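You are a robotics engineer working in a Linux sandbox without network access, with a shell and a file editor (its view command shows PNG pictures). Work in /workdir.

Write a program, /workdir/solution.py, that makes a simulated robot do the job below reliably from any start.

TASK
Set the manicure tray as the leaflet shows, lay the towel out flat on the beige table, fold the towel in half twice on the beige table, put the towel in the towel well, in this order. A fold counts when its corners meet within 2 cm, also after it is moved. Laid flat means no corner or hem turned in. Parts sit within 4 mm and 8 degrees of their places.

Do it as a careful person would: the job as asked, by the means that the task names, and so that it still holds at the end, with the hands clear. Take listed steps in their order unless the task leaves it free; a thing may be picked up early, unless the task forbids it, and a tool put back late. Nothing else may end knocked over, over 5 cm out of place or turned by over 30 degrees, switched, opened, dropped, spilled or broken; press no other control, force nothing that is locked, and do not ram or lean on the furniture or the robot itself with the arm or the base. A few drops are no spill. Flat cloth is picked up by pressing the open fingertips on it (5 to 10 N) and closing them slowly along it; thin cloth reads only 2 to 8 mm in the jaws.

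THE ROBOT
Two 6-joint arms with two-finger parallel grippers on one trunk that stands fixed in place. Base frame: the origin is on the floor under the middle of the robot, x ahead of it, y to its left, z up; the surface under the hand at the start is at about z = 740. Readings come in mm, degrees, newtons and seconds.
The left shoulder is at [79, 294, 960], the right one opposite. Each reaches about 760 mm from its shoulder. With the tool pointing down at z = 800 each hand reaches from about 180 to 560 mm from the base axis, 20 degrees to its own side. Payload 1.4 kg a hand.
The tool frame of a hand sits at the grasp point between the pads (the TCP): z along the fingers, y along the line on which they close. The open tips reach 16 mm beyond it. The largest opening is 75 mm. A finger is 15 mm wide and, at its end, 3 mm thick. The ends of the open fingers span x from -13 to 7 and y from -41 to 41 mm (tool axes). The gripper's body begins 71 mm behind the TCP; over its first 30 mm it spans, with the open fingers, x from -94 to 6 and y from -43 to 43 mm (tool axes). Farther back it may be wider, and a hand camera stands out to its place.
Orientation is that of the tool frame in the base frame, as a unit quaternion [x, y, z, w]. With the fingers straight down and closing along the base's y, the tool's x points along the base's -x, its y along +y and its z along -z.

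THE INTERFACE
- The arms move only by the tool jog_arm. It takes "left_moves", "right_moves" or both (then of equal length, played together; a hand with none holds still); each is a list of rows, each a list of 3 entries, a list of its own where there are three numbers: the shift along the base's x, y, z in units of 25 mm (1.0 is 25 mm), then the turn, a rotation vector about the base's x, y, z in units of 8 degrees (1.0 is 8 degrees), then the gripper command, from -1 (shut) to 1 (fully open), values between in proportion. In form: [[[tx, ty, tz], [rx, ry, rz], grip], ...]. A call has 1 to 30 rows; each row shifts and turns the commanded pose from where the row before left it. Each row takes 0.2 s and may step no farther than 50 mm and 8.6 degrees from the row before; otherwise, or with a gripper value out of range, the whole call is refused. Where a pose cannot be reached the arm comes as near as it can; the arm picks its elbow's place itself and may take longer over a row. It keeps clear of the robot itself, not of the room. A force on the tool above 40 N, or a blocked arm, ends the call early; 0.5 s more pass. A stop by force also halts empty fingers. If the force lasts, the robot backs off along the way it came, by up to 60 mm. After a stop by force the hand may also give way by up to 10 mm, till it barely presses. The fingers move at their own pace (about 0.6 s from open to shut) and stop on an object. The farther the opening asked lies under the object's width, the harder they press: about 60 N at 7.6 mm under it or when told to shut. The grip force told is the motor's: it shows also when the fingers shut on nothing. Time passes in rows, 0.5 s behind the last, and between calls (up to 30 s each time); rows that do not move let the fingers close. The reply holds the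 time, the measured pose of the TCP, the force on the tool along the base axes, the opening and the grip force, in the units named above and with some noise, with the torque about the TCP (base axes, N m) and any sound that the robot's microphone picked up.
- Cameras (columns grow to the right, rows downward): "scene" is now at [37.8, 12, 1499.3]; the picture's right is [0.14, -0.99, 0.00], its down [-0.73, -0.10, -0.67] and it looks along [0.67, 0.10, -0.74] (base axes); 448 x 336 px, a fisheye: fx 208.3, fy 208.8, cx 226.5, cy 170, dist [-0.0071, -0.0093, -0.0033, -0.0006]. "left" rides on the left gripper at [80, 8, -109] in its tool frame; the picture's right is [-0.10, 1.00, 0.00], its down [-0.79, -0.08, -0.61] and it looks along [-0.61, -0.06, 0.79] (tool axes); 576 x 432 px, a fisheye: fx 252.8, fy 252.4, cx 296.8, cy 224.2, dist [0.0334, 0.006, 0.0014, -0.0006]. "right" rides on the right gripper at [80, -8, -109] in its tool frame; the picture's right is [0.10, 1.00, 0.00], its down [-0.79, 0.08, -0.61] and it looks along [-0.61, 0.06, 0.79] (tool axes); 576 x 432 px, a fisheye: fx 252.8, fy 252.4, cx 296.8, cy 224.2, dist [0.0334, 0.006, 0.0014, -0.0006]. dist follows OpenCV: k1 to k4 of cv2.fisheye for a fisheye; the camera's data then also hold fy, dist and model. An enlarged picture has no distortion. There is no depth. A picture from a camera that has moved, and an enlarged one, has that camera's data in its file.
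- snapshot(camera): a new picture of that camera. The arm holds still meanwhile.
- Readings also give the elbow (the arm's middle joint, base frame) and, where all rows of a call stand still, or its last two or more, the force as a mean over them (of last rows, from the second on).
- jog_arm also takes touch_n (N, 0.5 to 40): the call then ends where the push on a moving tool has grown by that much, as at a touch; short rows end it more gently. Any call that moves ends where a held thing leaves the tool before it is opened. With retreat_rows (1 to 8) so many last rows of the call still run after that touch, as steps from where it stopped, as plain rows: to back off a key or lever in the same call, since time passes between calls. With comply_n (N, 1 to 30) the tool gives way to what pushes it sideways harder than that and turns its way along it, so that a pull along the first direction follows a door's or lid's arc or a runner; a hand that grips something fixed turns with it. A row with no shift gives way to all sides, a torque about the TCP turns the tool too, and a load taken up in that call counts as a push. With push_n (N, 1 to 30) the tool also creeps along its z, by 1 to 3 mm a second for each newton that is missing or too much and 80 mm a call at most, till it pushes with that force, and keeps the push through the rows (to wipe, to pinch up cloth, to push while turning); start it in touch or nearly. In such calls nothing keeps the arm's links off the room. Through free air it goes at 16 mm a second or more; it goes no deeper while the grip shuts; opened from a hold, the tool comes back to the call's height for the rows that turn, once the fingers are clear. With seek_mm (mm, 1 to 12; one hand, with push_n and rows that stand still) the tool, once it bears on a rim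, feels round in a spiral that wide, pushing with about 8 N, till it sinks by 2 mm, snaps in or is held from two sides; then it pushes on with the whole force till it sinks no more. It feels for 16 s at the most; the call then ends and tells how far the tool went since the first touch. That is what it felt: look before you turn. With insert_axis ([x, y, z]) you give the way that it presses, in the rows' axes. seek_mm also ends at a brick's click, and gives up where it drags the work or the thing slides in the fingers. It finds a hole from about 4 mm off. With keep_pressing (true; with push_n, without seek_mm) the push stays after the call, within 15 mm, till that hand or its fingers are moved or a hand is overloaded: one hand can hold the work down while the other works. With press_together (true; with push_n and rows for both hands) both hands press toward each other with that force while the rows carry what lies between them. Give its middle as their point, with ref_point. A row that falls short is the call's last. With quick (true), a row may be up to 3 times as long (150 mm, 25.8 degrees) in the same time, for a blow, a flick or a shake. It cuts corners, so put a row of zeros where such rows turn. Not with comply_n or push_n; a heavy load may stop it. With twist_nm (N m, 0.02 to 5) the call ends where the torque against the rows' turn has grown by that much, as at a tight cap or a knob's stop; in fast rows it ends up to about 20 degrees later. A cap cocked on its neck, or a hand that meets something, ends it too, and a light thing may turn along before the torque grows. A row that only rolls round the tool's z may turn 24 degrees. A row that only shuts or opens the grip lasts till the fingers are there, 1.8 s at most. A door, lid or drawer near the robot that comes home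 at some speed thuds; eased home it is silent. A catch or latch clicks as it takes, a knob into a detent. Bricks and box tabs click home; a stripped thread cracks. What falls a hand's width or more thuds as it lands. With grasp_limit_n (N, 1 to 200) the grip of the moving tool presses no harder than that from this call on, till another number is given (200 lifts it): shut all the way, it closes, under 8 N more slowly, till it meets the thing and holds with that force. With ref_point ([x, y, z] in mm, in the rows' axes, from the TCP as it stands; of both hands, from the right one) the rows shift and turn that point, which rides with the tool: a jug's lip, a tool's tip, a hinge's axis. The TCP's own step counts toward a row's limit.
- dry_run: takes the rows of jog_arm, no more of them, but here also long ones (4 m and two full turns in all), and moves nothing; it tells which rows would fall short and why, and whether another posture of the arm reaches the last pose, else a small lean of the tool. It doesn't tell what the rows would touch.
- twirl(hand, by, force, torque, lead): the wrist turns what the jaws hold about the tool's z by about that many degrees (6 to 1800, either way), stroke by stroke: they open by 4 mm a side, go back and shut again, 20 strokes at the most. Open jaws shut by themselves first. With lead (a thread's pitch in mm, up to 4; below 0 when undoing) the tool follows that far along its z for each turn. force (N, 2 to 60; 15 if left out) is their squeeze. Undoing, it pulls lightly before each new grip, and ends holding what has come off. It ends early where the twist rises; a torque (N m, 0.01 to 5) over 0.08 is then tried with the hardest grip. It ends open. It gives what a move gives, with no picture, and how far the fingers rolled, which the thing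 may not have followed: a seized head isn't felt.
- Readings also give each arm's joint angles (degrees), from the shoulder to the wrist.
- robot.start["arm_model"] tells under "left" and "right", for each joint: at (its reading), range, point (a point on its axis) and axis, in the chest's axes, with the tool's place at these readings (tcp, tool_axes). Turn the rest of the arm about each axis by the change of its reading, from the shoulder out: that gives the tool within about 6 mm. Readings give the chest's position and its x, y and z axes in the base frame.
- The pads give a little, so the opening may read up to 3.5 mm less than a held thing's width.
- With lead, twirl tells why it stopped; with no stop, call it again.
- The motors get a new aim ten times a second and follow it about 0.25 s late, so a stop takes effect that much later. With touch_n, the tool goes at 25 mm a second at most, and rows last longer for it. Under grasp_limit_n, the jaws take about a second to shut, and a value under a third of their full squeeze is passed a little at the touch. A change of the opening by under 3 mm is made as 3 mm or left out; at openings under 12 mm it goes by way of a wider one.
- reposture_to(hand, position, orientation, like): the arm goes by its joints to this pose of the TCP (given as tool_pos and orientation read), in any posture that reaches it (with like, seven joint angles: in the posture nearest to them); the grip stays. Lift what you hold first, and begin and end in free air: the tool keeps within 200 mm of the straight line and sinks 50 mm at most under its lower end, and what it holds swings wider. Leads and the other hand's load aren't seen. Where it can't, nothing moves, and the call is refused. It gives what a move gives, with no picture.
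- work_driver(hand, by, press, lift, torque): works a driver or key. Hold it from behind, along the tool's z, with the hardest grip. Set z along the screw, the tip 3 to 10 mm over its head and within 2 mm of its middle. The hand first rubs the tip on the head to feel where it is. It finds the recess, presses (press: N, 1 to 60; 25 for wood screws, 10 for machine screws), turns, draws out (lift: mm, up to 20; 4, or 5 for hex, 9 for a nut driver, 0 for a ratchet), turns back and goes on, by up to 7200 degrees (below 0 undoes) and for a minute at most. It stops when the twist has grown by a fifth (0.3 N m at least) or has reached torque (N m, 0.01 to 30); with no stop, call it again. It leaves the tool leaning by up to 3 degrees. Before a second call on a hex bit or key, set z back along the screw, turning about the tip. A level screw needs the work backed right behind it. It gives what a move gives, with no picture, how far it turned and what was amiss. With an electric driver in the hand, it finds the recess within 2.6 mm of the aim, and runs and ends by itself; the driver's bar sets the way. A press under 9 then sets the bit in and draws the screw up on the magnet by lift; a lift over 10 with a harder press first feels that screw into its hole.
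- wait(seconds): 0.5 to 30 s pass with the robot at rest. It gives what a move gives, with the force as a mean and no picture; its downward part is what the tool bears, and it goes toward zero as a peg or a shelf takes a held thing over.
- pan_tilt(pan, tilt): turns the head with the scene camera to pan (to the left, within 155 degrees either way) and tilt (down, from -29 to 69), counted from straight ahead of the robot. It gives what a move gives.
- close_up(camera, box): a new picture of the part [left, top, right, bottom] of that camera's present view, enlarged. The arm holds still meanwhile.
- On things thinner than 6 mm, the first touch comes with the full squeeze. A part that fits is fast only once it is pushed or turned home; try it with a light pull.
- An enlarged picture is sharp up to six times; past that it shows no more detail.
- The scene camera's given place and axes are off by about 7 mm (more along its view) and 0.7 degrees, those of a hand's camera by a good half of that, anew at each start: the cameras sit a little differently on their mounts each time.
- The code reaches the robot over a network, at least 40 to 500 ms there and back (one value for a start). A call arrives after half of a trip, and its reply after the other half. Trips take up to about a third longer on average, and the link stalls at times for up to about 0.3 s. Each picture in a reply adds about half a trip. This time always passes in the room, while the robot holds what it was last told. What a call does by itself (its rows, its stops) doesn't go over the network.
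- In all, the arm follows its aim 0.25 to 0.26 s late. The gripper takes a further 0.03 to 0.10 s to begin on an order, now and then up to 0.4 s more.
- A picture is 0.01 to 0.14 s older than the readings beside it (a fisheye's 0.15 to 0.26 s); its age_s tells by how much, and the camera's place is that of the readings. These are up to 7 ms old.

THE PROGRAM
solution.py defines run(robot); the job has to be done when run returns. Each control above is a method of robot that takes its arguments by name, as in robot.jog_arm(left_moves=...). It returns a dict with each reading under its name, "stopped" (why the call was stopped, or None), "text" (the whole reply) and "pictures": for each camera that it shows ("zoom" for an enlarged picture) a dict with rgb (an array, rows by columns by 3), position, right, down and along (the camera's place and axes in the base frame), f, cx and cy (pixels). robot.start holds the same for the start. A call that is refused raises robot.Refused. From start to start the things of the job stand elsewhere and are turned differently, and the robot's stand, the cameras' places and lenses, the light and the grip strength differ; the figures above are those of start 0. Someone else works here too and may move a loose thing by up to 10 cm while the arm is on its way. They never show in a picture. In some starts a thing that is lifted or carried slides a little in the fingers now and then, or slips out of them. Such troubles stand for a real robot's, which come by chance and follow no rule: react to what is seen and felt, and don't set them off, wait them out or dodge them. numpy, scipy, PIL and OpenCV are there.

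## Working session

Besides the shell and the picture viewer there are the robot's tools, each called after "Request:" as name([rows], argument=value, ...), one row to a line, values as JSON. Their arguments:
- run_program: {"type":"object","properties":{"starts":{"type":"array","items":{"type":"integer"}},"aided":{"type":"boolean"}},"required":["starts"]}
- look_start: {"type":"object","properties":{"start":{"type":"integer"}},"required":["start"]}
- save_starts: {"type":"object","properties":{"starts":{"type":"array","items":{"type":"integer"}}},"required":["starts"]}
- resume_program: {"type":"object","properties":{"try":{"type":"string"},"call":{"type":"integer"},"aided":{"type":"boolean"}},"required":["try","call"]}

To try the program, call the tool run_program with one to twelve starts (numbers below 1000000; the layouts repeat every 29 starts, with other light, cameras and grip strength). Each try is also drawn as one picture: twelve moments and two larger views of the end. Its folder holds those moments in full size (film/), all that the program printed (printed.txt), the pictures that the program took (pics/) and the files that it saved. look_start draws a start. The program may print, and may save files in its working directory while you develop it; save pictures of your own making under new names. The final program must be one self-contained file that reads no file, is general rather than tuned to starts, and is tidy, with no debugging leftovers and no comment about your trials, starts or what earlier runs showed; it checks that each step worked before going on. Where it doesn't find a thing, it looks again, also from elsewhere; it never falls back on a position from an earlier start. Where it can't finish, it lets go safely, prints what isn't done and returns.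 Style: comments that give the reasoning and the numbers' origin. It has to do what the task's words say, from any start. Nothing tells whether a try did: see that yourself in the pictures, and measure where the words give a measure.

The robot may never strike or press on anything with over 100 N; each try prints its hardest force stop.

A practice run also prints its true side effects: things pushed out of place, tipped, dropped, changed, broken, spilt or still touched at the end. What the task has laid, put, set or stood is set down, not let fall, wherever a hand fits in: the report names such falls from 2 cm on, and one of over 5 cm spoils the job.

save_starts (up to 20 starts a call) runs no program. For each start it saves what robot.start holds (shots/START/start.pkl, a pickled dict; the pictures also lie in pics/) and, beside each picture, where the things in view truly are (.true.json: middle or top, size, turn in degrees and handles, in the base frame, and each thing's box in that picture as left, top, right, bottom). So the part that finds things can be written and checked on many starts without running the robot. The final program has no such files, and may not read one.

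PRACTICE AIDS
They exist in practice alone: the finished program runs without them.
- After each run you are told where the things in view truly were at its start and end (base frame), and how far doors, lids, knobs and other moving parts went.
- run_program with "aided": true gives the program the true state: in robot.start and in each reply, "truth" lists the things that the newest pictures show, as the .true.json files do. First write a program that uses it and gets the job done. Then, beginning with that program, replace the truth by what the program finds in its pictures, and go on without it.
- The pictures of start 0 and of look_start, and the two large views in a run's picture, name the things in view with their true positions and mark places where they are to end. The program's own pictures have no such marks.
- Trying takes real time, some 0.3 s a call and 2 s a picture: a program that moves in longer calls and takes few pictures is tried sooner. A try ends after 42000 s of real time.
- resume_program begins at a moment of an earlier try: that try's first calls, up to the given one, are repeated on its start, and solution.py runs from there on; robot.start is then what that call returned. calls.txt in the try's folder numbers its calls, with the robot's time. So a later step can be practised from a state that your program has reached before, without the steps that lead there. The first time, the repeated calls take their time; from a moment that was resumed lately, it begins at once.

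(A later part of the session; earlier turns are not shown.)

```bash
cd /workdir && cat src/g_rig.py; cat b.sh; cat exp24.py exp26.py; cat tools/devcloth.py
```

```text
def tray_pose(place):
    """Axes and origin of the tray from its x, y and turn."""
    return rz(place[2]), np.array([place[0], place[1], TABLE_Z])


def fit_tray(view, place, filled=(), search=0.0, near=False):
    R, p = tray_pose(place)
    fit = TrayFit(view, view.R.T @ R, view.R.T @ (p - view.p), filled)
    return (fit.search(search) if search else fit).refine(doubt=2.0 if near else 30.0)


def tray_place(fit):
    """The x, y and turn of the tray that a fit stands for."""
    R, p = fit.view.R @ fit.R, fit.view.p + fit.view.R @ fit.t
    return np.array([p[0], p[1], math.degrees(math.atan2(R[1, 0], R[0, 0]))])


def commonest(pixels):
    """Log colour of the commonest hue among these pixels: that of the bare table."""
    colours = log_colour(pixels)
    chroma = colours[:, :2] - colours[:, 1:]
    near = spatial.distance.cdist(chroma[::10], chroma) < 0.05
    return np.median(colours[near[near.sum(1).argmax()]], 0)


class Plan:
    """A picture redrawn from straight above, true for things at height z."""

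    def __init__(self, view, low, high, z, mm=1.0):
        self.low, self.mm = np.array(low, float), mm
        x, y = np.meshgrid(np.arange(low[0], high[0], mm), np.arange(low[1], high[1], mm))
        self.xy = np.dstack([x, y])
        px = view.project(np.dstack([x, y, np.full_like(x, z)]))
        self.seen = view.inside(px)
        self.rgb = cv2.remap(view.rgb, px.astype(np.float32), None, cv2.INTER_LINEAR)

    def to_mm(self, px):
        return self.low + np.asarray(px, float) * self.mm

    def to_px(self, xy):
        return (np.asarray(xy, float)[..., :2] - self.low) / self.mm


class Rig:
    """Both arms and the head camera, brought to one frame by pictures of the tray."""

    def __init__(self, robot):
        self.robot = robot
        self.arms = {hand: Arm(robot, hand) for hand in SIDE}
        self.arms["left"].other, self.arms["right"].other = self.arms["right"], self.arms["left"]
        self.head_fix = np.zeros(3), np.eye(3)
        self.tray = None
        self.wide = None
        self.room = Room(self.arms)
        self.front = self.side = None

    def rest_joints(self, hand):
        """Raised and drawn back, where the arm hides nothing from the head camera."""
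        return np.array([0.0, -45.0, 5.0, -35.0, 0.0, 0.0])

    def _head_view(self, pic):
        view = View(pic)
        view.p, view.R = view.p + view.R @ self.head_fix[0], view.R @ self.head_fix[1]
        return view

    def overview(self):
        self.wide = self._head_view(self.robot.snapshot(camera="scene")["pictures"]["scene"])
        return self.wide

    def close_view(self, points, border=4):
        box = box_around(self.wide, points, border, 74)
        return self._head_view(self.robot.close_up(camera="scene", box=box)["pictures"]["zoom"])

    def table_colour(self):
        plan = Plan(self.wide, (270, -600), (600, 400), TABLE_Z, 6.0)
        return commonest(plan.rgb[plan.seen])

    def tray_corners(self, place=None):
        R, p = tray_pose(self.tray if place is None else place)
        return np.array([[a * TRAY_HALF[0], b * TRAY_HALF[1], TRAY_TOP]
                         for a, b in ((-1, -1), (1, -1), (1, 1), (-1, 1))]) @ R.T + p

    def find_tray(self, filled=()):
        """Finds the tray anywhere on the table from the head; returns its fit."""
        self.overview()
        plan = Plan(self.wide, (150, -500), (800, 450), TABLE_Z + TRAY_TOP, 4.0)
        c = log_colour(plan.rgb) - self.table_colour()
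        # Wood is 0.33 warmer than the table; everything else here is cooler or far redder.
        wood = (np.abs(warmth(c) - 0.42) < 0.25) & (np.abs(c[..., 0] - c[..., 1] - 0.15) < 0.2)
        wood = wood.astype(np.float32)
        grid = np.dstack(np.meshgrid(np.arange(-55, 56), np.arange(-55, 56))) * plan.mm
        best = -1e9
        for turn in range(0, 180, 3):
            beyond = (np.abs(grid @ rz(turn)[:2, :2]) - TRAY_HALF).max(2)
            score = cv2.filter2D(wood, -1, (beyond < 0) - 1.0 * ((beyond > 4) & (beyond < 24)))
            if score.max() > best:
                best = score.max()
                place = np.r_[plan.to_mm(np.unravel_index(score.argmax(), score.shape)[::-1]), turn]
        view = self.close_view(self.tray_corners(place))
        fits = [fit_tray(view, place + [0, 0, flip + d], filled).refine((14, 9, 6, 4, 3, 2, 2))
                for flip in (0, 180) for d in (-3, 0, 3)]
        fit = max(fits, key=lambda f: f.count)
        if fit.share < 0.55 or fit.count < 180 - 11 * len(filled):
            raise Trouble("the tray is not in view")
        return fit

    def find_table(self):
        """Finds the table's front and left edges, and with them the wall and the window sill.

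        The wall stands 15 mm behind the left edge; the sill juts out by 50 mm."""
        view = self.close_view(np.array([[150.0, 100.0, TABLE_Z], [150.0, 620.0, TABLE_Z], [750.0, 620.0, TABLE_Z]]))
        plan = Plan(view, (120, 120), (700, 660), TABLE_Z, 2.0)
        c = cv2.GaussianBlur(log_colour(plan.rgb), (0, 0), 0.8)
        x, y = plan.xy[0, :, 0], plan.xy[:, 0, 1]
        # The grey wall is about 0.25 cooler than the table.
        cooler = np.median(warmth(c[:-8, x > 300]) - warmth(c[8:, x > 300]), 1) * (y[4:-4] > 340)
        if cooler.max() < 0.08:
            raise Trouble("the table's edge is not in view")
        self.side = float(y[4:-4][cooler > 0.9 * cooler.max()].mean()) - 4
        # In front, the table's rim is the last step from dark to light; beyond it only shadows vary.
        light = c[y < self.side - 20].mean(2)
        lighter = np.percentile(light[:, 6:] - light[:, :-6], 35, axis=0) * (x[3:-3] < 340)
        peaks = (lighter == ndimage.maximum_filter1d(lighter, 7)) & (lighter > min(0.15, 0.9 * lighter.max()))
        self.front = float(x[3:-3][peaks].max())
        self.room.solids["wall"] = upright_box([-600, self.side + 12, 0], [1500, self.side + 500, 2500])
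        self.room.solids["sill"] = upright_box([-600, self.side - 38, 985], [self.front + 200, self.side + 500, 1035])

    def set_tray(self, place):
        self.tray = place
        R, p = tray_pose(place)
        self.room.solids["tray"] = Solid(p, R, np.r_[TRAY_HALF, TRAY_TOP])

    def survey_poses(self, hand):
        """Varied poses, well above everything, from which the hand camera sees the tray."""
        rng, side, found = np.random.default_rng(0), SIDE[hand], []
        for _ in range(900):
            p = np.array([rng.uniform(230, 480), self.tray[1] + side * rng.uniform(-40, 260), rng.uniform(915, 960)])
            heading = math.degrees(math.atan2(p[1] - 300 * side, p[0] - 60))
            R = tool_R(heading, rng.uniform(-15, 30), rng.uniform(-20, 20)) @ rz(rng.uniform(-90, 90))
            mount_p, mount_R = self.arms[hand].mount
            eye = p + R @ mount_p
            seen = (self.tray_corners() - eye) @ R @ mount_R
            # In the camera's axes the gripper hides what lies below the picture's middle.
            across, down = np.degrees(np.arctan2(seen[:, :2], seen[:, 2:])).T
            if (joint_margin(inverse(hand, p, R)) > 6 and eye[2] > 960 and max(eye[1], p[1], (p - R @ TCP_FROM_WRIST)[1]) < 300 and np.abs(across).max() < 62
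                    and down.min() > -52 and down.mean() < -8):
                found.append(inverse(hand, p, R))
        found = [q for q, gap in zip(found, self.room.gaps(self.arms[hand], found, 75.0) if found else ()) if gap > 35]
        if len(found) < 12:
            raise Trouble("the tray cannot be seen from the %s hand" % hand)
        found, chosen = np.array(found), [0]
        scaled = found / found.std(0)
        while len(chosen) < 12:
            chosen.append(int(np.linalg.norm(scaled[:, None] - scaled[chosen], axis=2).min(1).argmax()))
        tour, left = [self.arms[hand].joints()], [found[i] for i in chosen]
        while left:
            tour.append(left.pop(int(np.argmin([np.linalg.norm(q - tour[-1]) for q in left]))))
        return tour[1:]

    def _solve(self, samples):
        """Least squares for the tray's place and both arms' corrections."""
        hands, n = list(SIDE), len(CORRECTION_START)

        def misfit(x):
            tray_R, tray_p = tray_pose(x[:3])
            out = [(x[:3] - self.tray) / [15.0, 15.0, 1.5]]
            fixes = {hand: x[3 + i * n:3 + (i + 1) * n] for i, hand in enumerate(hands)}
            feet = {hand: footing(hand, fixes[hand]) for hand in hands}
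            out += [(fix - CORRECTION_START) / CORRECTION_SPREAD for fix in fixes.values()]
            for hand, q, lean, fit_R, fit_t in samples:
                p, R = forward(hand, corrected_joints(q, lean, fixes[hand]))
                foot_R, foot_t = feet[hand]
                p, R = foot_R @ p + foot_t, foot_R @ R
                mount_p, mount_R = self.arms[hand].camera_in_tool(fixes[hand])
                seen_R = tray_R @ fit_R.T @ mount_R.T
                seen_p = tray_p - tray_R @ fit_R.T @ fit_t - seen_R @ mount_p
                # One picture tells the tool's pose to about 0.6 mm and 0.12 degrees.
                turn = seen_R @ R.T
                out += [(p - seen_p) / 0.6, np.degrees((turn - turn.T)[[2, 0, 1], [1, 2, 0]] / 2) / 0.12]
            return np.concatenate(out)

        start = np.concatenate([self.tray] + [self.arms[hand].fix for hand in hands])
        result = optimize.least_squares(misfit, start, loss="soft_l1", f_scale=2.0, max_nfev=25, x_scale="jac")
        self.tray = result.x[:3]
        for i, hand in enumerate(hands):
            self.arms[hand].set_fix(result.x[3 + i * n:3 + (i + 1) * n])
        return 0.6 * np.linalg.norm(result.fun[3 + 2 * n:].reshape(-1, 6)[:, :3], axis=1)

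    def _fix_head(self, fit):
        """Shifts and turns the head camera on its mount so that it sees the tray where it is."""
        view = fit.view
        R, p = tray_pose(self.tray)
        given_R, given_t = view.R.T @ R, view.R.T @ (p - view.p)
        turn = rotvec(fit.R @ given_R.T)
        seen = np.r_[fit.t - rot(turn) @ given_t, turn]
        # The mount is off by about 7 mm and 0.7 degrees; edges err together, hence the 0.1.
        prior = np.diag([1 / 7.0 ** 2] * 3 + [1 / 0.012 ** 2] * 3)
        d = np.linalg.solve(0.1 * fit.info + prior, 0.1 * fit.info @ seen)
        shift, turn = -rot(d[3:]).T @ d[:3], rot(d[3:]).T
        self.head_fix = self.head_fix[0] + self.head_fix[1] @ shift, self.head_fix[1] @ turn

    def go_rest(self, hand):
        arm = self.arms[hand]
        if np.abs(arm.joints() - self.rest_joints(hand)).max() > 5:
            self.room.travel(arm, self.rest_joints(hand), step=45.0)
            # The robot's record of the command creeps away from this one by some 0.03 mm a call.
            arm.resume(arm.reply)

    def rest_both(self):
        """The right arm goes first, as it may pen the left one in at the wall; else the other way round."""
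        try:
            self.go_rest("right")
        except Trouble:
            self.go_rest("left")
            self.go_rest("right")
        self.go_rest("left")

    def calibrate(self):
        self.robot.pan_tilt(pan=0, tilt=60)
        self.rest_both()
        for _ in range(3):
            before = self.tray = tray_place(self.find_tray())
            samples = []
            for hand, arm in self.arms.items():
                for q in self.survey_poses(hand):
                    try:
                        self.room.travel(arm, q)
                    except Trouble:
                        continue
                    arm.jaws(75, rows=2)
                    fit = fit_tray(arm.look(), before, search=7.0)
                    if fit.share > 0.65 and fit.count > 170:
                        samples.append((hand, arm.q, arm.lean, fit.R, fit.t))
                self.go_rest(hand)
            fit = self.find_tray()
            moved = np.abs(wrap(tray_place(fit) - before)) > [3.0, 3.0, 0.7]
            enough = all(sum(s[0] == hand for s in samples) >= 6 for hand in SIDE)
            if enough and not moved.any():
                misses = self._solve(samples)
                self.samples = samples
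                self._fix_head(fit)
                print("DBG calib", len(samples), np.round(misses, 1), self.tray, before)
                self.overview()
                self.set_tray(self.tray)
                self.find_table()
                return
        raise Trouble("the cameras could not be set against the tray")
#!/bin/bash
cd /workdir; python - > /tmp/cals.py <<'E'
import glob,pickle,numpy as np
L=lambda x: x.tolist() if isinstance(x,np.ndarray) else [L(y) for y in x] if isinstance(x,(list,tuple)) else x
d={f.split('start')[1].split('/')[0]:L(pickle.load(open(f,'rb'))) for f in sorted(glob.glob('runs/*/cal.pkl'))}
print('CALS=%r'%list(d.values()))
E
cat /tmp/cals.py tools/devcloth.py $1 > /tmp/e.py; python tools/build.py /tmp/e.py $2
def run(robot):
    robot=Counted(robot); rig=load_cal(robot); tell_stops(rig); S=Setting(rig); record(robot,S); t0=robot.t; rest=rig.rest_both
    def capped():
        if robot.t-t0>1000: raise SystemError
        rest()
    rig.rest_both=capped
    try: print('left',S.set_all())
    except SystemError: print('CAP')
    except Exception:
        import traceback; print('EXC',traceback.format_exc()[-700:])
    rig.rest_both=rest; report(robot,S)
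def run(robot):
    robot=Counted(robot); rig=load_cal(robot); tell_stops(rig); S=fake_set(rig,robot)
    try:
        S.make_room(rig.tray.copy()); T=Towel(rig); spy(robot,T,False); F=Folding(T); watch(robot,T)
        print('site',T.site.origin,'%.0f'%direction(T.site.ahead),'fold',F.side,F.site.origin,'%.0f'%direction(F.site.ahead),rig.front,rig.side); capped(T,8)
        F.finish(); print('DONE')
    except (Trouble,SystemError) as e: print('TROUBLE',e)
    except Exception:
        import traceback; print('EXC',traceback.format_exc()[-700:])
def show(robot,rig,tag,zoom=True):
    rig.overview(); t=robot.truth['towel']; c=np.array(t['own_corners'])
    if zoom:
        m=np.array(t['centre'],float); rig.close_view(m+np.array([[-200,-200,0],[200,200,0],[-200,200,0],[200,-200,0]]))
    print(tag,'call',robot.n,'t',robot.t,c.astype(int).tolist(),'open',t['lies_open'],'top',t['top_z'],'sides',np.linalg.norm(c-np.roll(c,-1,0),axis=1).astype(int))
    return np.array([mine(rig,robot,p) for p in c])
def mine(rig,robot,p):
    t=robot.truth['manicure tray']; return rz(rig.tray[2]-t['yaw'])@(np.array(p,float)-[t['centre'][0],t['centre'][1],0])+[rig.tray[0],rig.tray[1],0]
def P(*a): return np.array(a,float)
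def pinch(a,xy,R,opening=38,force=5,z=757):
    g=np.r_[xy[:2],z+40]; g0=opening/37.5-1
    a.through([(g+[0,0,50],R),(g,R)],grip=g0); a.settle(g,R,mm=2,tries=2)
    a.through([(np.r_[g[:2],z],R)],step=8,still=1)
    base=a.q+a.lag; d=a.pressing([0,0,-force])
    a._send([base+d*.5,base+d,base+d]+[base+d]*10,[g0]*3+list(np.linspace(g0,-1,8))+[-1,-1]); print('pinch',a.pose()[0],a.force,a.opening)
def load_cal(robot):
    rig=Rig(robot)
    for l,r,fix,head,tray in CALS:
        if np.linalg.norm(np.r_[l,r]-np.r_[robot.start['left_tool_pos'],robot.start['right_tool_pos']])<3:
            for a,f in zip(rig.arms.values(),fix): a.set_fix(np.array(f))
            rig.head_fix=tuple(np.array(h) for h in head); robot.pan_tilt(pan=0,tilt=60)
            rig.rest_both()
            rig.overview(); rig.set_tray(np.array(tray)); rig.find_table(); return rig
    rig.calibrate(); checkpoint(robot,'cal',rig)
    pickle.dump((robot.start['left_tool_pos'],robot.start['right_tool_pos'],[a.fix for a in rig.arms.values()],rig.head_fix,rig.tray),open('cal.pkl','wb'))
    return rig
_n=[0]
def seen(robot,T,tag,o=None):
    o=o or T.look(); t=robot.truth['towel']; c=np.array([mine(T.rig,robot,p) for p in t['own_corners']])
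    print(tag,'call',robot.n,'t',int(robot.t),c.astype(int).tolist(),'open',t['lies_open'],'top',t['top_z'],'sides',np.linalg.norm(c-np.roll(c,-1,0),axis=1).astype(int),'area',int(o.area/100),'rect',o.rectangle()[2].round())
    D=spatial.distance.pdist(c[:,:2])
    if 'fold' in tag or 'well' in tag: n=o.rectangle()[1]; print('   GAPS',D.round(),((c-c[c[:,2].argmin()])[:,:2]@np.c_[n,left_of(n)]).round().astype(int).tolist(),c[:,2].astype(int))
    im=T.plan.rgb.copy(); px=lambda p: tuple(T.plan.to_px(p).round().astype(int).tolist())
    for t in o.tips(): cv2.line(im,px(t.xy-4*t.inward),px(t.xy-16*t.inward),(0,255,0) if t.crisp else (255,255,0),2)
    for k,p in enumerate(c): cv2.circle(im,px(p),3+3*k,(255,0,0),1)
    im=np.ascontiguousarray(im.transpose(1,0,2)[::-1,::-1]); im=cv2.resize(im,None,fx=.7,fy=.7,interpolation=cv2.INTER_AREA); cv2.putText(im,tag,(3,14),0,.5,(255,255,255),1)
    _n[0]+=1; cv2.imwrite('t%02d.png'%_n[0],im[...,::-1]); pickle.dump((T.plan.rgb,T.plan.low,o.points,c),open('t%02d.pkl'%_n[0],'wb'))
    return o,c
def corners(robot,rig): return np.array([mine(rig,robot,p) for p in robot.truth['towel']['own_corners']])
def rescue(T,e):
    print(' TROUBLE',e)
    for a in (T.left,T.right):
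        p,R=a.pose()
        if p[2]<1150:
            a.jaws(40)
            try: a.through([(p+40*UP,R)])
            except Trouble: pass
def true_solids(rig,robot):
    for n,t in robot.truth.items():
        if n in ('manicure tray','towel','beige table','towel well') or 'centre' not in t: continue
        c=mine(rig,robot,t['centre']); s=np.array(t['size'])/2
        if t.get('tilt',0)>5: s[:]=s.max()
        rig.room.solids[n]=Solid(c,rz(t['yaw']),s)
    R,p=tray_pose(rig.tray)
    for n,h in dict(lotion=99,cleanser=84,block=85,file=110,cup=42,jar=44,pot=36,pusher=112).items():
        x,y,r,_=HOLES[n]; rig.room.solids['set '+n]=Solid(p+R@[x,y,6+h/2],R,[r+2,r+2,h/2],True)
def film(rig,tag):
    v=rig.overview(); im=cv2.resize(v.rgb[90:336,60:300],None,fx=1.5,fy=1.5,interpolation=cv2.INTER_CUBIC); cv2.putText(im,tag,(3,14),0,.5,(255,255,255),1)
    _n[0]+=1; cv2.imwrite('t%02d.png'%_n[0],im[...,::-1])
def fences(a,b): m=at((a[:2]+b[:2])/2,0); return (m,unit(at(a[:2]-b[:2],0))),(m,unit(at(b[:2]-a[:2],0)))
def handpic(a,tag,size=60):
    v=a.look(); p,R=a.pose(); z=a.look_closely(v,p+R[:,2]*14+np.array([[size,0,0],[-size,0,0],[0,size,0],[0,-size,0]]),0)
    im=cv2.resize(z.rgb,(380,380),interpolation=cv2.INTER_AREA); cv2.putText(im,tag,(3,14),0,.5,(255,255,255),1)
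    _n[0]+=1; cv2.imwrite('t%02d.png'%_n[0],im[...,::-1])

def spy(robot,T,pics=True):
    look=T.look; H=T.hands; pinch=H.pinch; k=[0]
    def look2(*a):
        o=look(*a); seen(robot,T,str(getattr(T,'last',None)),o); k[0]+=1; checkpoint(robot,'%d'%robot.n,T.rig); return o
    def pinch2(a,p,*args):
        w=pinch(a,p,*args); print(' pinch',a.hand,p.xy,'L',p.layers,'op',p.opening,'cost %.0f yaw %.0f tilt %.0f'%(p.cost,direction(p.R[:,1])-90,math.degrees(math.acos(min(1,-p.R[2,2])))),'->',w)
        if pics and p.layers: handpic(a,'%s L%d %.1f'%(a.hand,p.layers,w))
        return w
    T.look=look2; H.pinch=pinch2
def blockers(rig,arm,q,op=50,lim=45):
    C,r=arm_shapes(arm,[q],op); c=C[0,0]; out={n:(round((s.distance(c)-r).min()),int((s.distance(c)-r).argmin())) for n,s in list(rig.room.solids.items())+[('body%d'%k,b) for k,b in enumerate(rig.room.body)] if (s.distance(c)-r).min()<lim}
    g=gaps_between((C,r),rig.room.other_arm(arm))[0]
    if g<lim: out['arm']=round(g)
    return out
def tell_stops(rig):
    global drive
    d=drive
    def drive(plans,**k):
        try: d(plans,**k)
        except Trouble as e:
            print('  STOP',str(e)[:150],[(a.hand,a.joints().round().tolist(),blockers(rig,a,a.joints(),a.opening)) for a in rig.arms.values()]); raise
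def watch(robot,T):
    H=T.hands; let_go=H.let_go; carry=H.carry; last={}
    def carry2(ways,*a,**k):
        carry(ways,*a,**k)
        inward=a[1] if len(a)>1 else None
        for arm,w in ways.items():
            R=arm.pose()[1]; W=H.held[arm].turned(inward[arm]) if inward else R
            last[arm]='%s miss %s slant %.0f yaw %.0f'%(arm.hand[0],(H.holding(arm)-w[-1]).round().astype(int).tolist(),math.degrees(math.acos(min(1,R[2]@W[2]))),wrap(direction(R[:,1])-direction(W[:,1])))
    def let2(ways,*a,**k):
        if getattr(T,'last','') in ('first_fold','second_fold','put_in_well','lay_flat'):
            T.rig.overview(); print('  let',[last.get(x) for x in ways],[H.holding(x)[:2].round().astype(int).tolist() for x in ways],corners(robot,T.rig).round().astype(int).tolist())
        let_go(ways,*a,**k)
    H.carry=carry2; H.let_go=let2
def capped(T,N):
    look=T.look; n=[0]
    def f(*a):
        o=look(*a); n[0]+=1
        if n[0]>=N and not a: raise SystemError('cap')
        return o
    T.look=f
def slide(T,xy,vec,force,top=7,opening=40):
    a=T.left; R=tool_R(wrap(direction(vec),180),0); p=at(xy,TABLE_Z+TIP+top)
    T.rig.room.travel(a,a.inverse(p+45*UP,R),opening); a.through([(p+12*UP,R)],step=12); a.settle(p+12*UP,R,mm=1.5,tries=2)
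    way=a.commands(a.solve(line([a.pose(),(p,R)],4.0))); push=a.pressing([0,0,-force])
    drive({a:(way+[way[-1]+push*k for k in (.5,1,1)],[a.grip]*(len(way)+3))}); p0=a.pose()[0]; f0=a.force; aim=np.zeros(2); log=[]
    for _ in range(4):
        miss=vec-(a.pose()[0]-p0)[:2]
        if np.linalg.norm(miss)<1.5: break
        way=a.commands(a.solve(line([(p+at(aim,0),R),(p+at(aim+miss,0),R)],3.0)),a.inverse(p+at(aim,0),R)); aim=aim+miss
        drive({a:([q+push for q in way+way[-1:]*2],[a.grip]*(len(way)+2))}); log.append((a.pose()[0]-p0).round(1).tolist())
    here=a.pose()[0]; a.through([(here+10*UP,R),(here+45*UP,R)],step=5)
    print(' slide',xy,vec,force,'z %.1f'%(p0[2]-TABLE_Z-TIP),f0,log)
NAMES=dict(cleanser='cleanser bottle',lotion='hand lotion bottle',file='salon file',block='shine block',jar='cuticle cream jar',cup='soaking cup',pusher='cuticle pusher',pot='dappen pot')
def pack(s): return dict(view=s.view.__dict__,table=s.table,doubt=s.doubt,fingers=s.fingers and (s.fingers[0].__dict__,s.fingers[1].astype(np.uint8)))
def pose_of(t): return t and (t.p,t.R,t.quality)
def record(robot,S,keep=True):
    F=S.finder; rig=S.rig; n=[0]; cur={}
    def dump(tag,**d):
        n[0]+=1
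        if keep: pickle.dump(dict(d,solids={k:v.__dict__ for k,v in rig.room.solids.items()},tray=rig.tray,front=rig.front,side=rig.side,truth=dict(robot.truth)),open('r%03d_%s.pkl'%(n[0],tag),'wb'))
    def wrap_(o,name,f):
        g=getattr(o,name); setattr(o,name,lambda *a,**k: f(g,*a,**k))
    def vs(name,p):
        t=robot.truth[NAMES[name]]; return '%s tilt %.0f/%d q %.2f'%((p.middle-mine(rig,robot,t['centre'])).round().astype(int).tolist(),p.tilt,t['tilt'],p.quality) if p else None
    def search(g,name,sights,low,high):
        p=g(name,sights,low,high)
        if cur.get('sights') is not sights: cur['sights']=sights; dump('survey',sights=[pack(s) for s in sights],low=low,high=high)
        t=robot.truth[NAMES[name]]
        if n[0]>1 or not p or p.quality<.4 or abs(p.tilt-t['tilt'])>5 or np.linalg.norm(p.middle-mine(rig,robot,t['centre']))>9: print(' found',name,vs(name,p))
        return p
    wrap_(F,'search',search)
    def closer(g,*a): cur['close']=g(*a); return cur['close']
    wrap_(F,'closer',closer)
    def look_again(g,arm,name,s):
        before=F.parts[name]; p=None
        try: p=g(arm,name,s); return p
        finally:
            dump('pick_'+name,sight=pack(cur['close']),guess=pose_of(before),found=pose_of(p),tool=arm.pose())
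            print('  look',p and '%s tilt %.0f q %.2f'%(p.middle-before.middle,p.tilt,p.quality))
    wrap_(S,'look_again',look_again)
    def pick(g,name,m):
        cur['name']=name; z=m.part.R.T@m.pose[1]
        print(name,'t %d call %d'%(robot.t,robot.n),m.arm.hand,'cost %.0f lean %.0f width %.0f/%.0f'%(m.cost,math.degrees(math.atan2(-z[2,0],-z[2,2])),m.width,m.opening),'STOP%d'%m.goal.tilt if np.linalg.norm(m.goal.p-S.hole(name).p)>1 else ''); return g(name,m)
    wrap_(S,'pick',pick)
    for a in rig.arms.values():
        def jaws(g,o,*x,**k):
            w=g(o,*x,**k)
            if o==0 and 'name' in cur and k.get('grasp_limit_n',0)<30: print('  grip',w)
            return w
        wrap_(a,'jaws',jaws)
    def see_held(g,arm):
        before=S.held; s=g(arm); h=S.held; dump('held_'+cur['name'],sight=pack(cur['close']),guess=pose_of(before),found=pose_of(h),tool=arm.pose(),opening=arm.opening,filled=S.filled()); turn=np.degrees(rotvec(h.R@before.R.T))
        if h is before or np.linalg.norm(h.p-before.p)>2.5 or np.linalg.norm(turn)>3: print('  held op %.1f'%arm.opening,'foot',h.p-before.p,'turn',turn,'SAME' if h is before else '')
        return s
    wrap_(S,'see_held',see_held)
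    def see_tray(g,sight,name):
        fit=fit_tray(sight.view,rig.tray,S.filled()+[name],near=True); R,p=sight.view.R@fit.R,sight.view.p+sight.view.R@fit.t; d=S.hole(name,(R,p)).p-S.hole(name).p
        if fit.count<100 or fit.share<.55 or np.linalg.norm(d)>3: print('  tray n %d share %.2f'%(fit.count,fit.share),d)
        return g(sight,name)
    wrap_(S,'see_tray',see_tray)
    def lower(g,arm,p,R):
        ok=g(arm,p,R); print('  lower','P'*ok[1],arm.pose()[0]-p); return ok
    wrap_(S,'lower',lower)
    def footed(g,part,sights):
        p=g(part,sights); name=[n for n in SHAPES if SHAPES[n] is part.shape][0]
        if name=='file' or p.quality<.3:
            dump('set_'+name,sight=pack(sights[0]),guess=pose_of(part),found=pose_of(p)); t=robot.truth[NAMES[name]]
            print('   true',name,(mine(rig,robot,t['centre'])-S.hole(name).middle).round(1),t['tilt'])
        return p
    wrap_(F,'footed',footed)
def report(robot,S):
    S.rig.rest_both(); S.rig.overview(); S.rig.close_view(S.rig.tray_corners(),12); out=[]
    for n in ORDER:
        t=robot.truth[NAMES[n]]; d=mine(S.rig,robot,t['centre'])-S.hole(n).middle
        if np.linalg.norm(d)>3.5 or t['tilt']>5: out.append((n,d.round().tolist(),t['tilt']))
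    print('PARTS t %d'%robot.t,'OK' if not out else out)
def fake_set(rig,robot):
    S=Setting(rig); true_solids(rig,robot); S.finder.find_board()
    for k in [k for k in rig.room.solids if k.startswith('set ') or k=='manicure board']: del rig.room.solids[k]
    for n in ORDER: S.finder.note(n,S.hole(n))
    return S
```

```bash
cd /workdir && cat tools/build.py tools/dev.py lg.sh; sed -n 1,40p src/a_geom.py; sed -n 243,280p src/j_set.py
```

```text
import sys,glob,zlib,base64
# build.py experiment.py [checkpoint.pkl]
s=''.join(open(f).read() for f in sorted(glob.glob('/workdir/src/[a-y]_*.py')))+open('/workdir/tools/dev.py').read()
s+='\nSTATE=%r\n'%(base64.b64encode(zlib.compress(open(sys.argv[2],'rb').read())) if len(sys.argv)>2 else None)
s+=open(sys.argv[1]).read()
compile(s,'solution.py','exec')
open('/workdir/solution.py','w').write(s)
import symtable,builtins
top=symtable.symtable(s,'s','exec'); names={x.get_name() for x in top.get_symbols() if x.is_assigned() or x.is_imported() or x.is_namespace()}|set(dir(builtins))
def walk(t):
    for x in t.get_symbols():
        if x.is_global() and x.is_referenced() and x.get_name() not in names: print('UNDEFINED',x.get_name(),'in',t.get_name())
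    for c in t.get_children(): walk(c)
walk(top)


# ---- development only
import pickle, base64, sys
np.set_printoptions(precision=1, suppress=True, linewidth=170)
class Counted:
    def __init__(s, robot, n=0):
        s._r = robot; s.n = n; s.start = robot.start; s.Refused = robot.Refused; s.truth = {}; s.t=0
        s._note(robot.start)
    def _note(s, r):
        for t in (r.get('truth') or []): s.truth[t['name']] = t
        s.t = r.get('time_s', s.t)
    def __getattr__(s, name):
        if name.startswith('_'): raise AttributeError(name)
        def f(**kw):
            s.n += 1
            r = getattr(s._r, name)(**kw); s._note(r); s.last = r
            return r
        return f
class _P(pickle.Pickler):
    def persistent_id(s, o): return 'robot' if isinstance(o, Counted) else None
    def reducer_override(s, o):
        if type(o).__module__ not in ('builtins', 'numpy') and not isinstance(o, type) and type(o).__name__ in globals() and hasattr(o, '__dict__'):
            return (str, ('',)) if False else NotImplemented
        return NotImplemented
def flat(o, memo):
    if isinstance(o, Counted): return ('@robot',)
    if id(o) in memo: return ('@ref', id(o))
    if type(o).__name__ in globals() and hasattr(o, '__dict__'):
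        memo[id(o)] = o
        return ('@obj', type(o).__name__, id(o), {k: flat(v, memo) for k, v in o.__dict__.items() if not callable(v)})
    if isinstance(o, dict): return ('@dict', [(flat(k, memo), flat(v, memo)) for k, v in o.items()])
    if isinstance(o, list): return [flat(v, memo) for v in o]
    if isinstance(o, tuple): return ('@tup', [flat(v, memo) for v in o])
    return o
def unflat(o, robot, memo):
    if isinstance(o, tuple):
        if o[0] == '@robot': return robot
        if o[0] == '@ref': return memo[o[1]]
        if o[0] == '@dict': return dict([(unflat(k, robot, memo), unflat(v, robot, memo)) for k, v in o[1]])
        if o[0] == '@tup': return tuple(unflat(v, robot, memo) for v in o[1])
        x = object.__new__(globals()[o[1]]); memo[o[2]] = x
        for k, v in o[3].items(): x.__dict__[k] = unflat(v, robot, memo)
        return x
    if isinstance(o, dict): return {k: unflat(v, robot, memo) for k, v in o.items()}
    if isinstance(o, list): return [unflat(v, robot, memo) for v in o]
    return o
def checkpoint(robot, name, obj):
    pickle.dump((robot.n, flat(obj, {})), open('ck_%s.pkl' % name, 'wb'))
def restore(robot):
    import zlib
    n, o = pickle.loads(zlib.decompress(base64.b64decode(STATE)))
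    robot.n = n
    o = unflat(o, robot, {}); rig = getattr(o, 'rig', o); a, b = rig.arms.values(); a.other, b.other = b, a
    for x in (a, b):
        if not hasattr(x, 'reply'): x.read(robot.wait(seconds=0.5))
    return o
_log = open('log.txt', 'w')
_print = print
def print(*a, **k):
    _print(*a, **k, file=_log); _log.flush()
#!/bin/bash
# lg.sh [grep -v pattern] [starts]: short logs of the latest batch
cd /workdir; n=$(ls runs | tail -1 | cut -c1-3); date; X=${1:-'^ pinch'}; shift; for d in $(if [ $# = 0 ]; then ls -d runs/${n}_*; else for s in $@; do echo runs/${n}_start$s; done; fi); do echo "== $d"; grep -v '^DBG' $d/log.txt | sed -E 's/ \[\[.*\]\] open/ open/; s/ sides \[[^]]*\]//; s/, /,/g; s/ call [0-9]+//' | grep -Ev "$X" | cut -c1-${W:-200}; grep -A30 Traceback $d/printed.txt | tail -4; done
import contextlib
import math
import re
import time

import cv2
import numpy as np
from scipy import ndimage, optimize, spatial
from scipy.sparse import csgraph
from scipy.spatial.transform import Rotation

TABLE_Z = 740.0
UP = np.array([0.0, 0.0, 1.0])
DOWN_TOOL = np.diag([-1.0, 1.0, -1.0])      # fingers down, closing along the base's y


def unit(v):
    v = np.asarray(v, float)
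    return v / (np.linalg.norm(v) + 1e-12)


def at(xy, z):
    return np.array([xy[0], xy[1], z], float)


def direction(v):
    return np.degrees(np.arctan2(v[..., 1], v[..., 0]))


def left_of(v):
    return np.array([-v[1], v[0]])


def rot(vec):
    """Rotation matrix of a rotation vector in radians."""
    return cv2.Rodrigues(np.asarray(vec, float).reshape(3, 1))[0]


def rotvec(R):
    return Rotation.from_matrix(R).as_rotvec()
        if arm.opening < EMPTY:
            self.held, arm.load = None, np.zeros((0, 4))
            raise Trouble("the part has slipped out of the hand")
        (p, R), held, sight = arm.pose(), self.held, self.finder.hand_sight(arm)
        part, pad = Thing(held.shape, p + R @ held.p, R @ held.R), p + R @ PAD
        self.finder.hide_behind_others(sight, part)
        prior = spread(np.c_[np.cross(R[:, 1], part.R[:, 2]), R[:, 1], part.R[:, 2]], (1.5, 1, 4), (1, 3, 1))
        other = max((Thing(part.shape, pad + swing @ (part.at(slide) - pad), swing @ part.R).fitted([sight], prior / 4, (5, 3, 2))
                     for swing in R @ ry(np.arange(-40, 41, 10)) @ R.T for slide in range(-32, 17, 8)), key=lambda thing: thing.quality * thing.support)
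        close = [self.finder.closer(arm, sight, part)]
        found = part.fitted(close, prior, (3, 2, 1.5, 1.5))
        if pose_gap((other.middle, other.R), (found.middle, found.R))[0] > 6:
            close = [self.finder.closer(arm, sight, other)]
        other = other.fitted(close, prior / 4, (3, 2, 1.5, 1.5))
        if other.quality > max(1.1 * found.quality + 0.03, SEEN - 0.05) and other.support > 1.15 * found.support:
            found = other
        if found.quality > SEEN - 0.1:
            self.hold(arm, Thing(part.shape, (found.p - p) @ R, R.T @ found.R))
        return sight

    def tool_for(self, goal, turn):
        R = goal.R @ rz(turn) @ self.held.R.T
        return goal.p - R @ self.held.p, R

    def release(self, arm, opening, back):
        self.held, arm.load = None, np.zeros((0, 4))
        arm.jaws(opening, rows=4, grasp_limit_n=200)
        p, R = arm.pose()
        arm.through([(p - back * R[:, 2], R)], step=9.0, still=2)

    def aim(self, name, move, goal, stay):
        """The tool's pose that sets the held part at goal, and how many mm short of it the fingertips would touch."""
        arm, turns = move.arm, Grasps(goal.shape).turns
        load, arm.load = arm.load, np.zeros((0, 4))
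        p, R = self.tool_for(goal, turns)
        raised, cost = self.rate(arm, name, goal.p, p, R, move.width + 10, np.full(len(turns), move.back), 7.0 if goal.tilt < 5 else 15.0, 0.0)
        turning = np.abs(arm.inverse(p + 30 * UP, R) - arm.joints()).max(1)
        k, arm.load = (cost + np.minimum(stay * turning, 60)).argmin(), load
```

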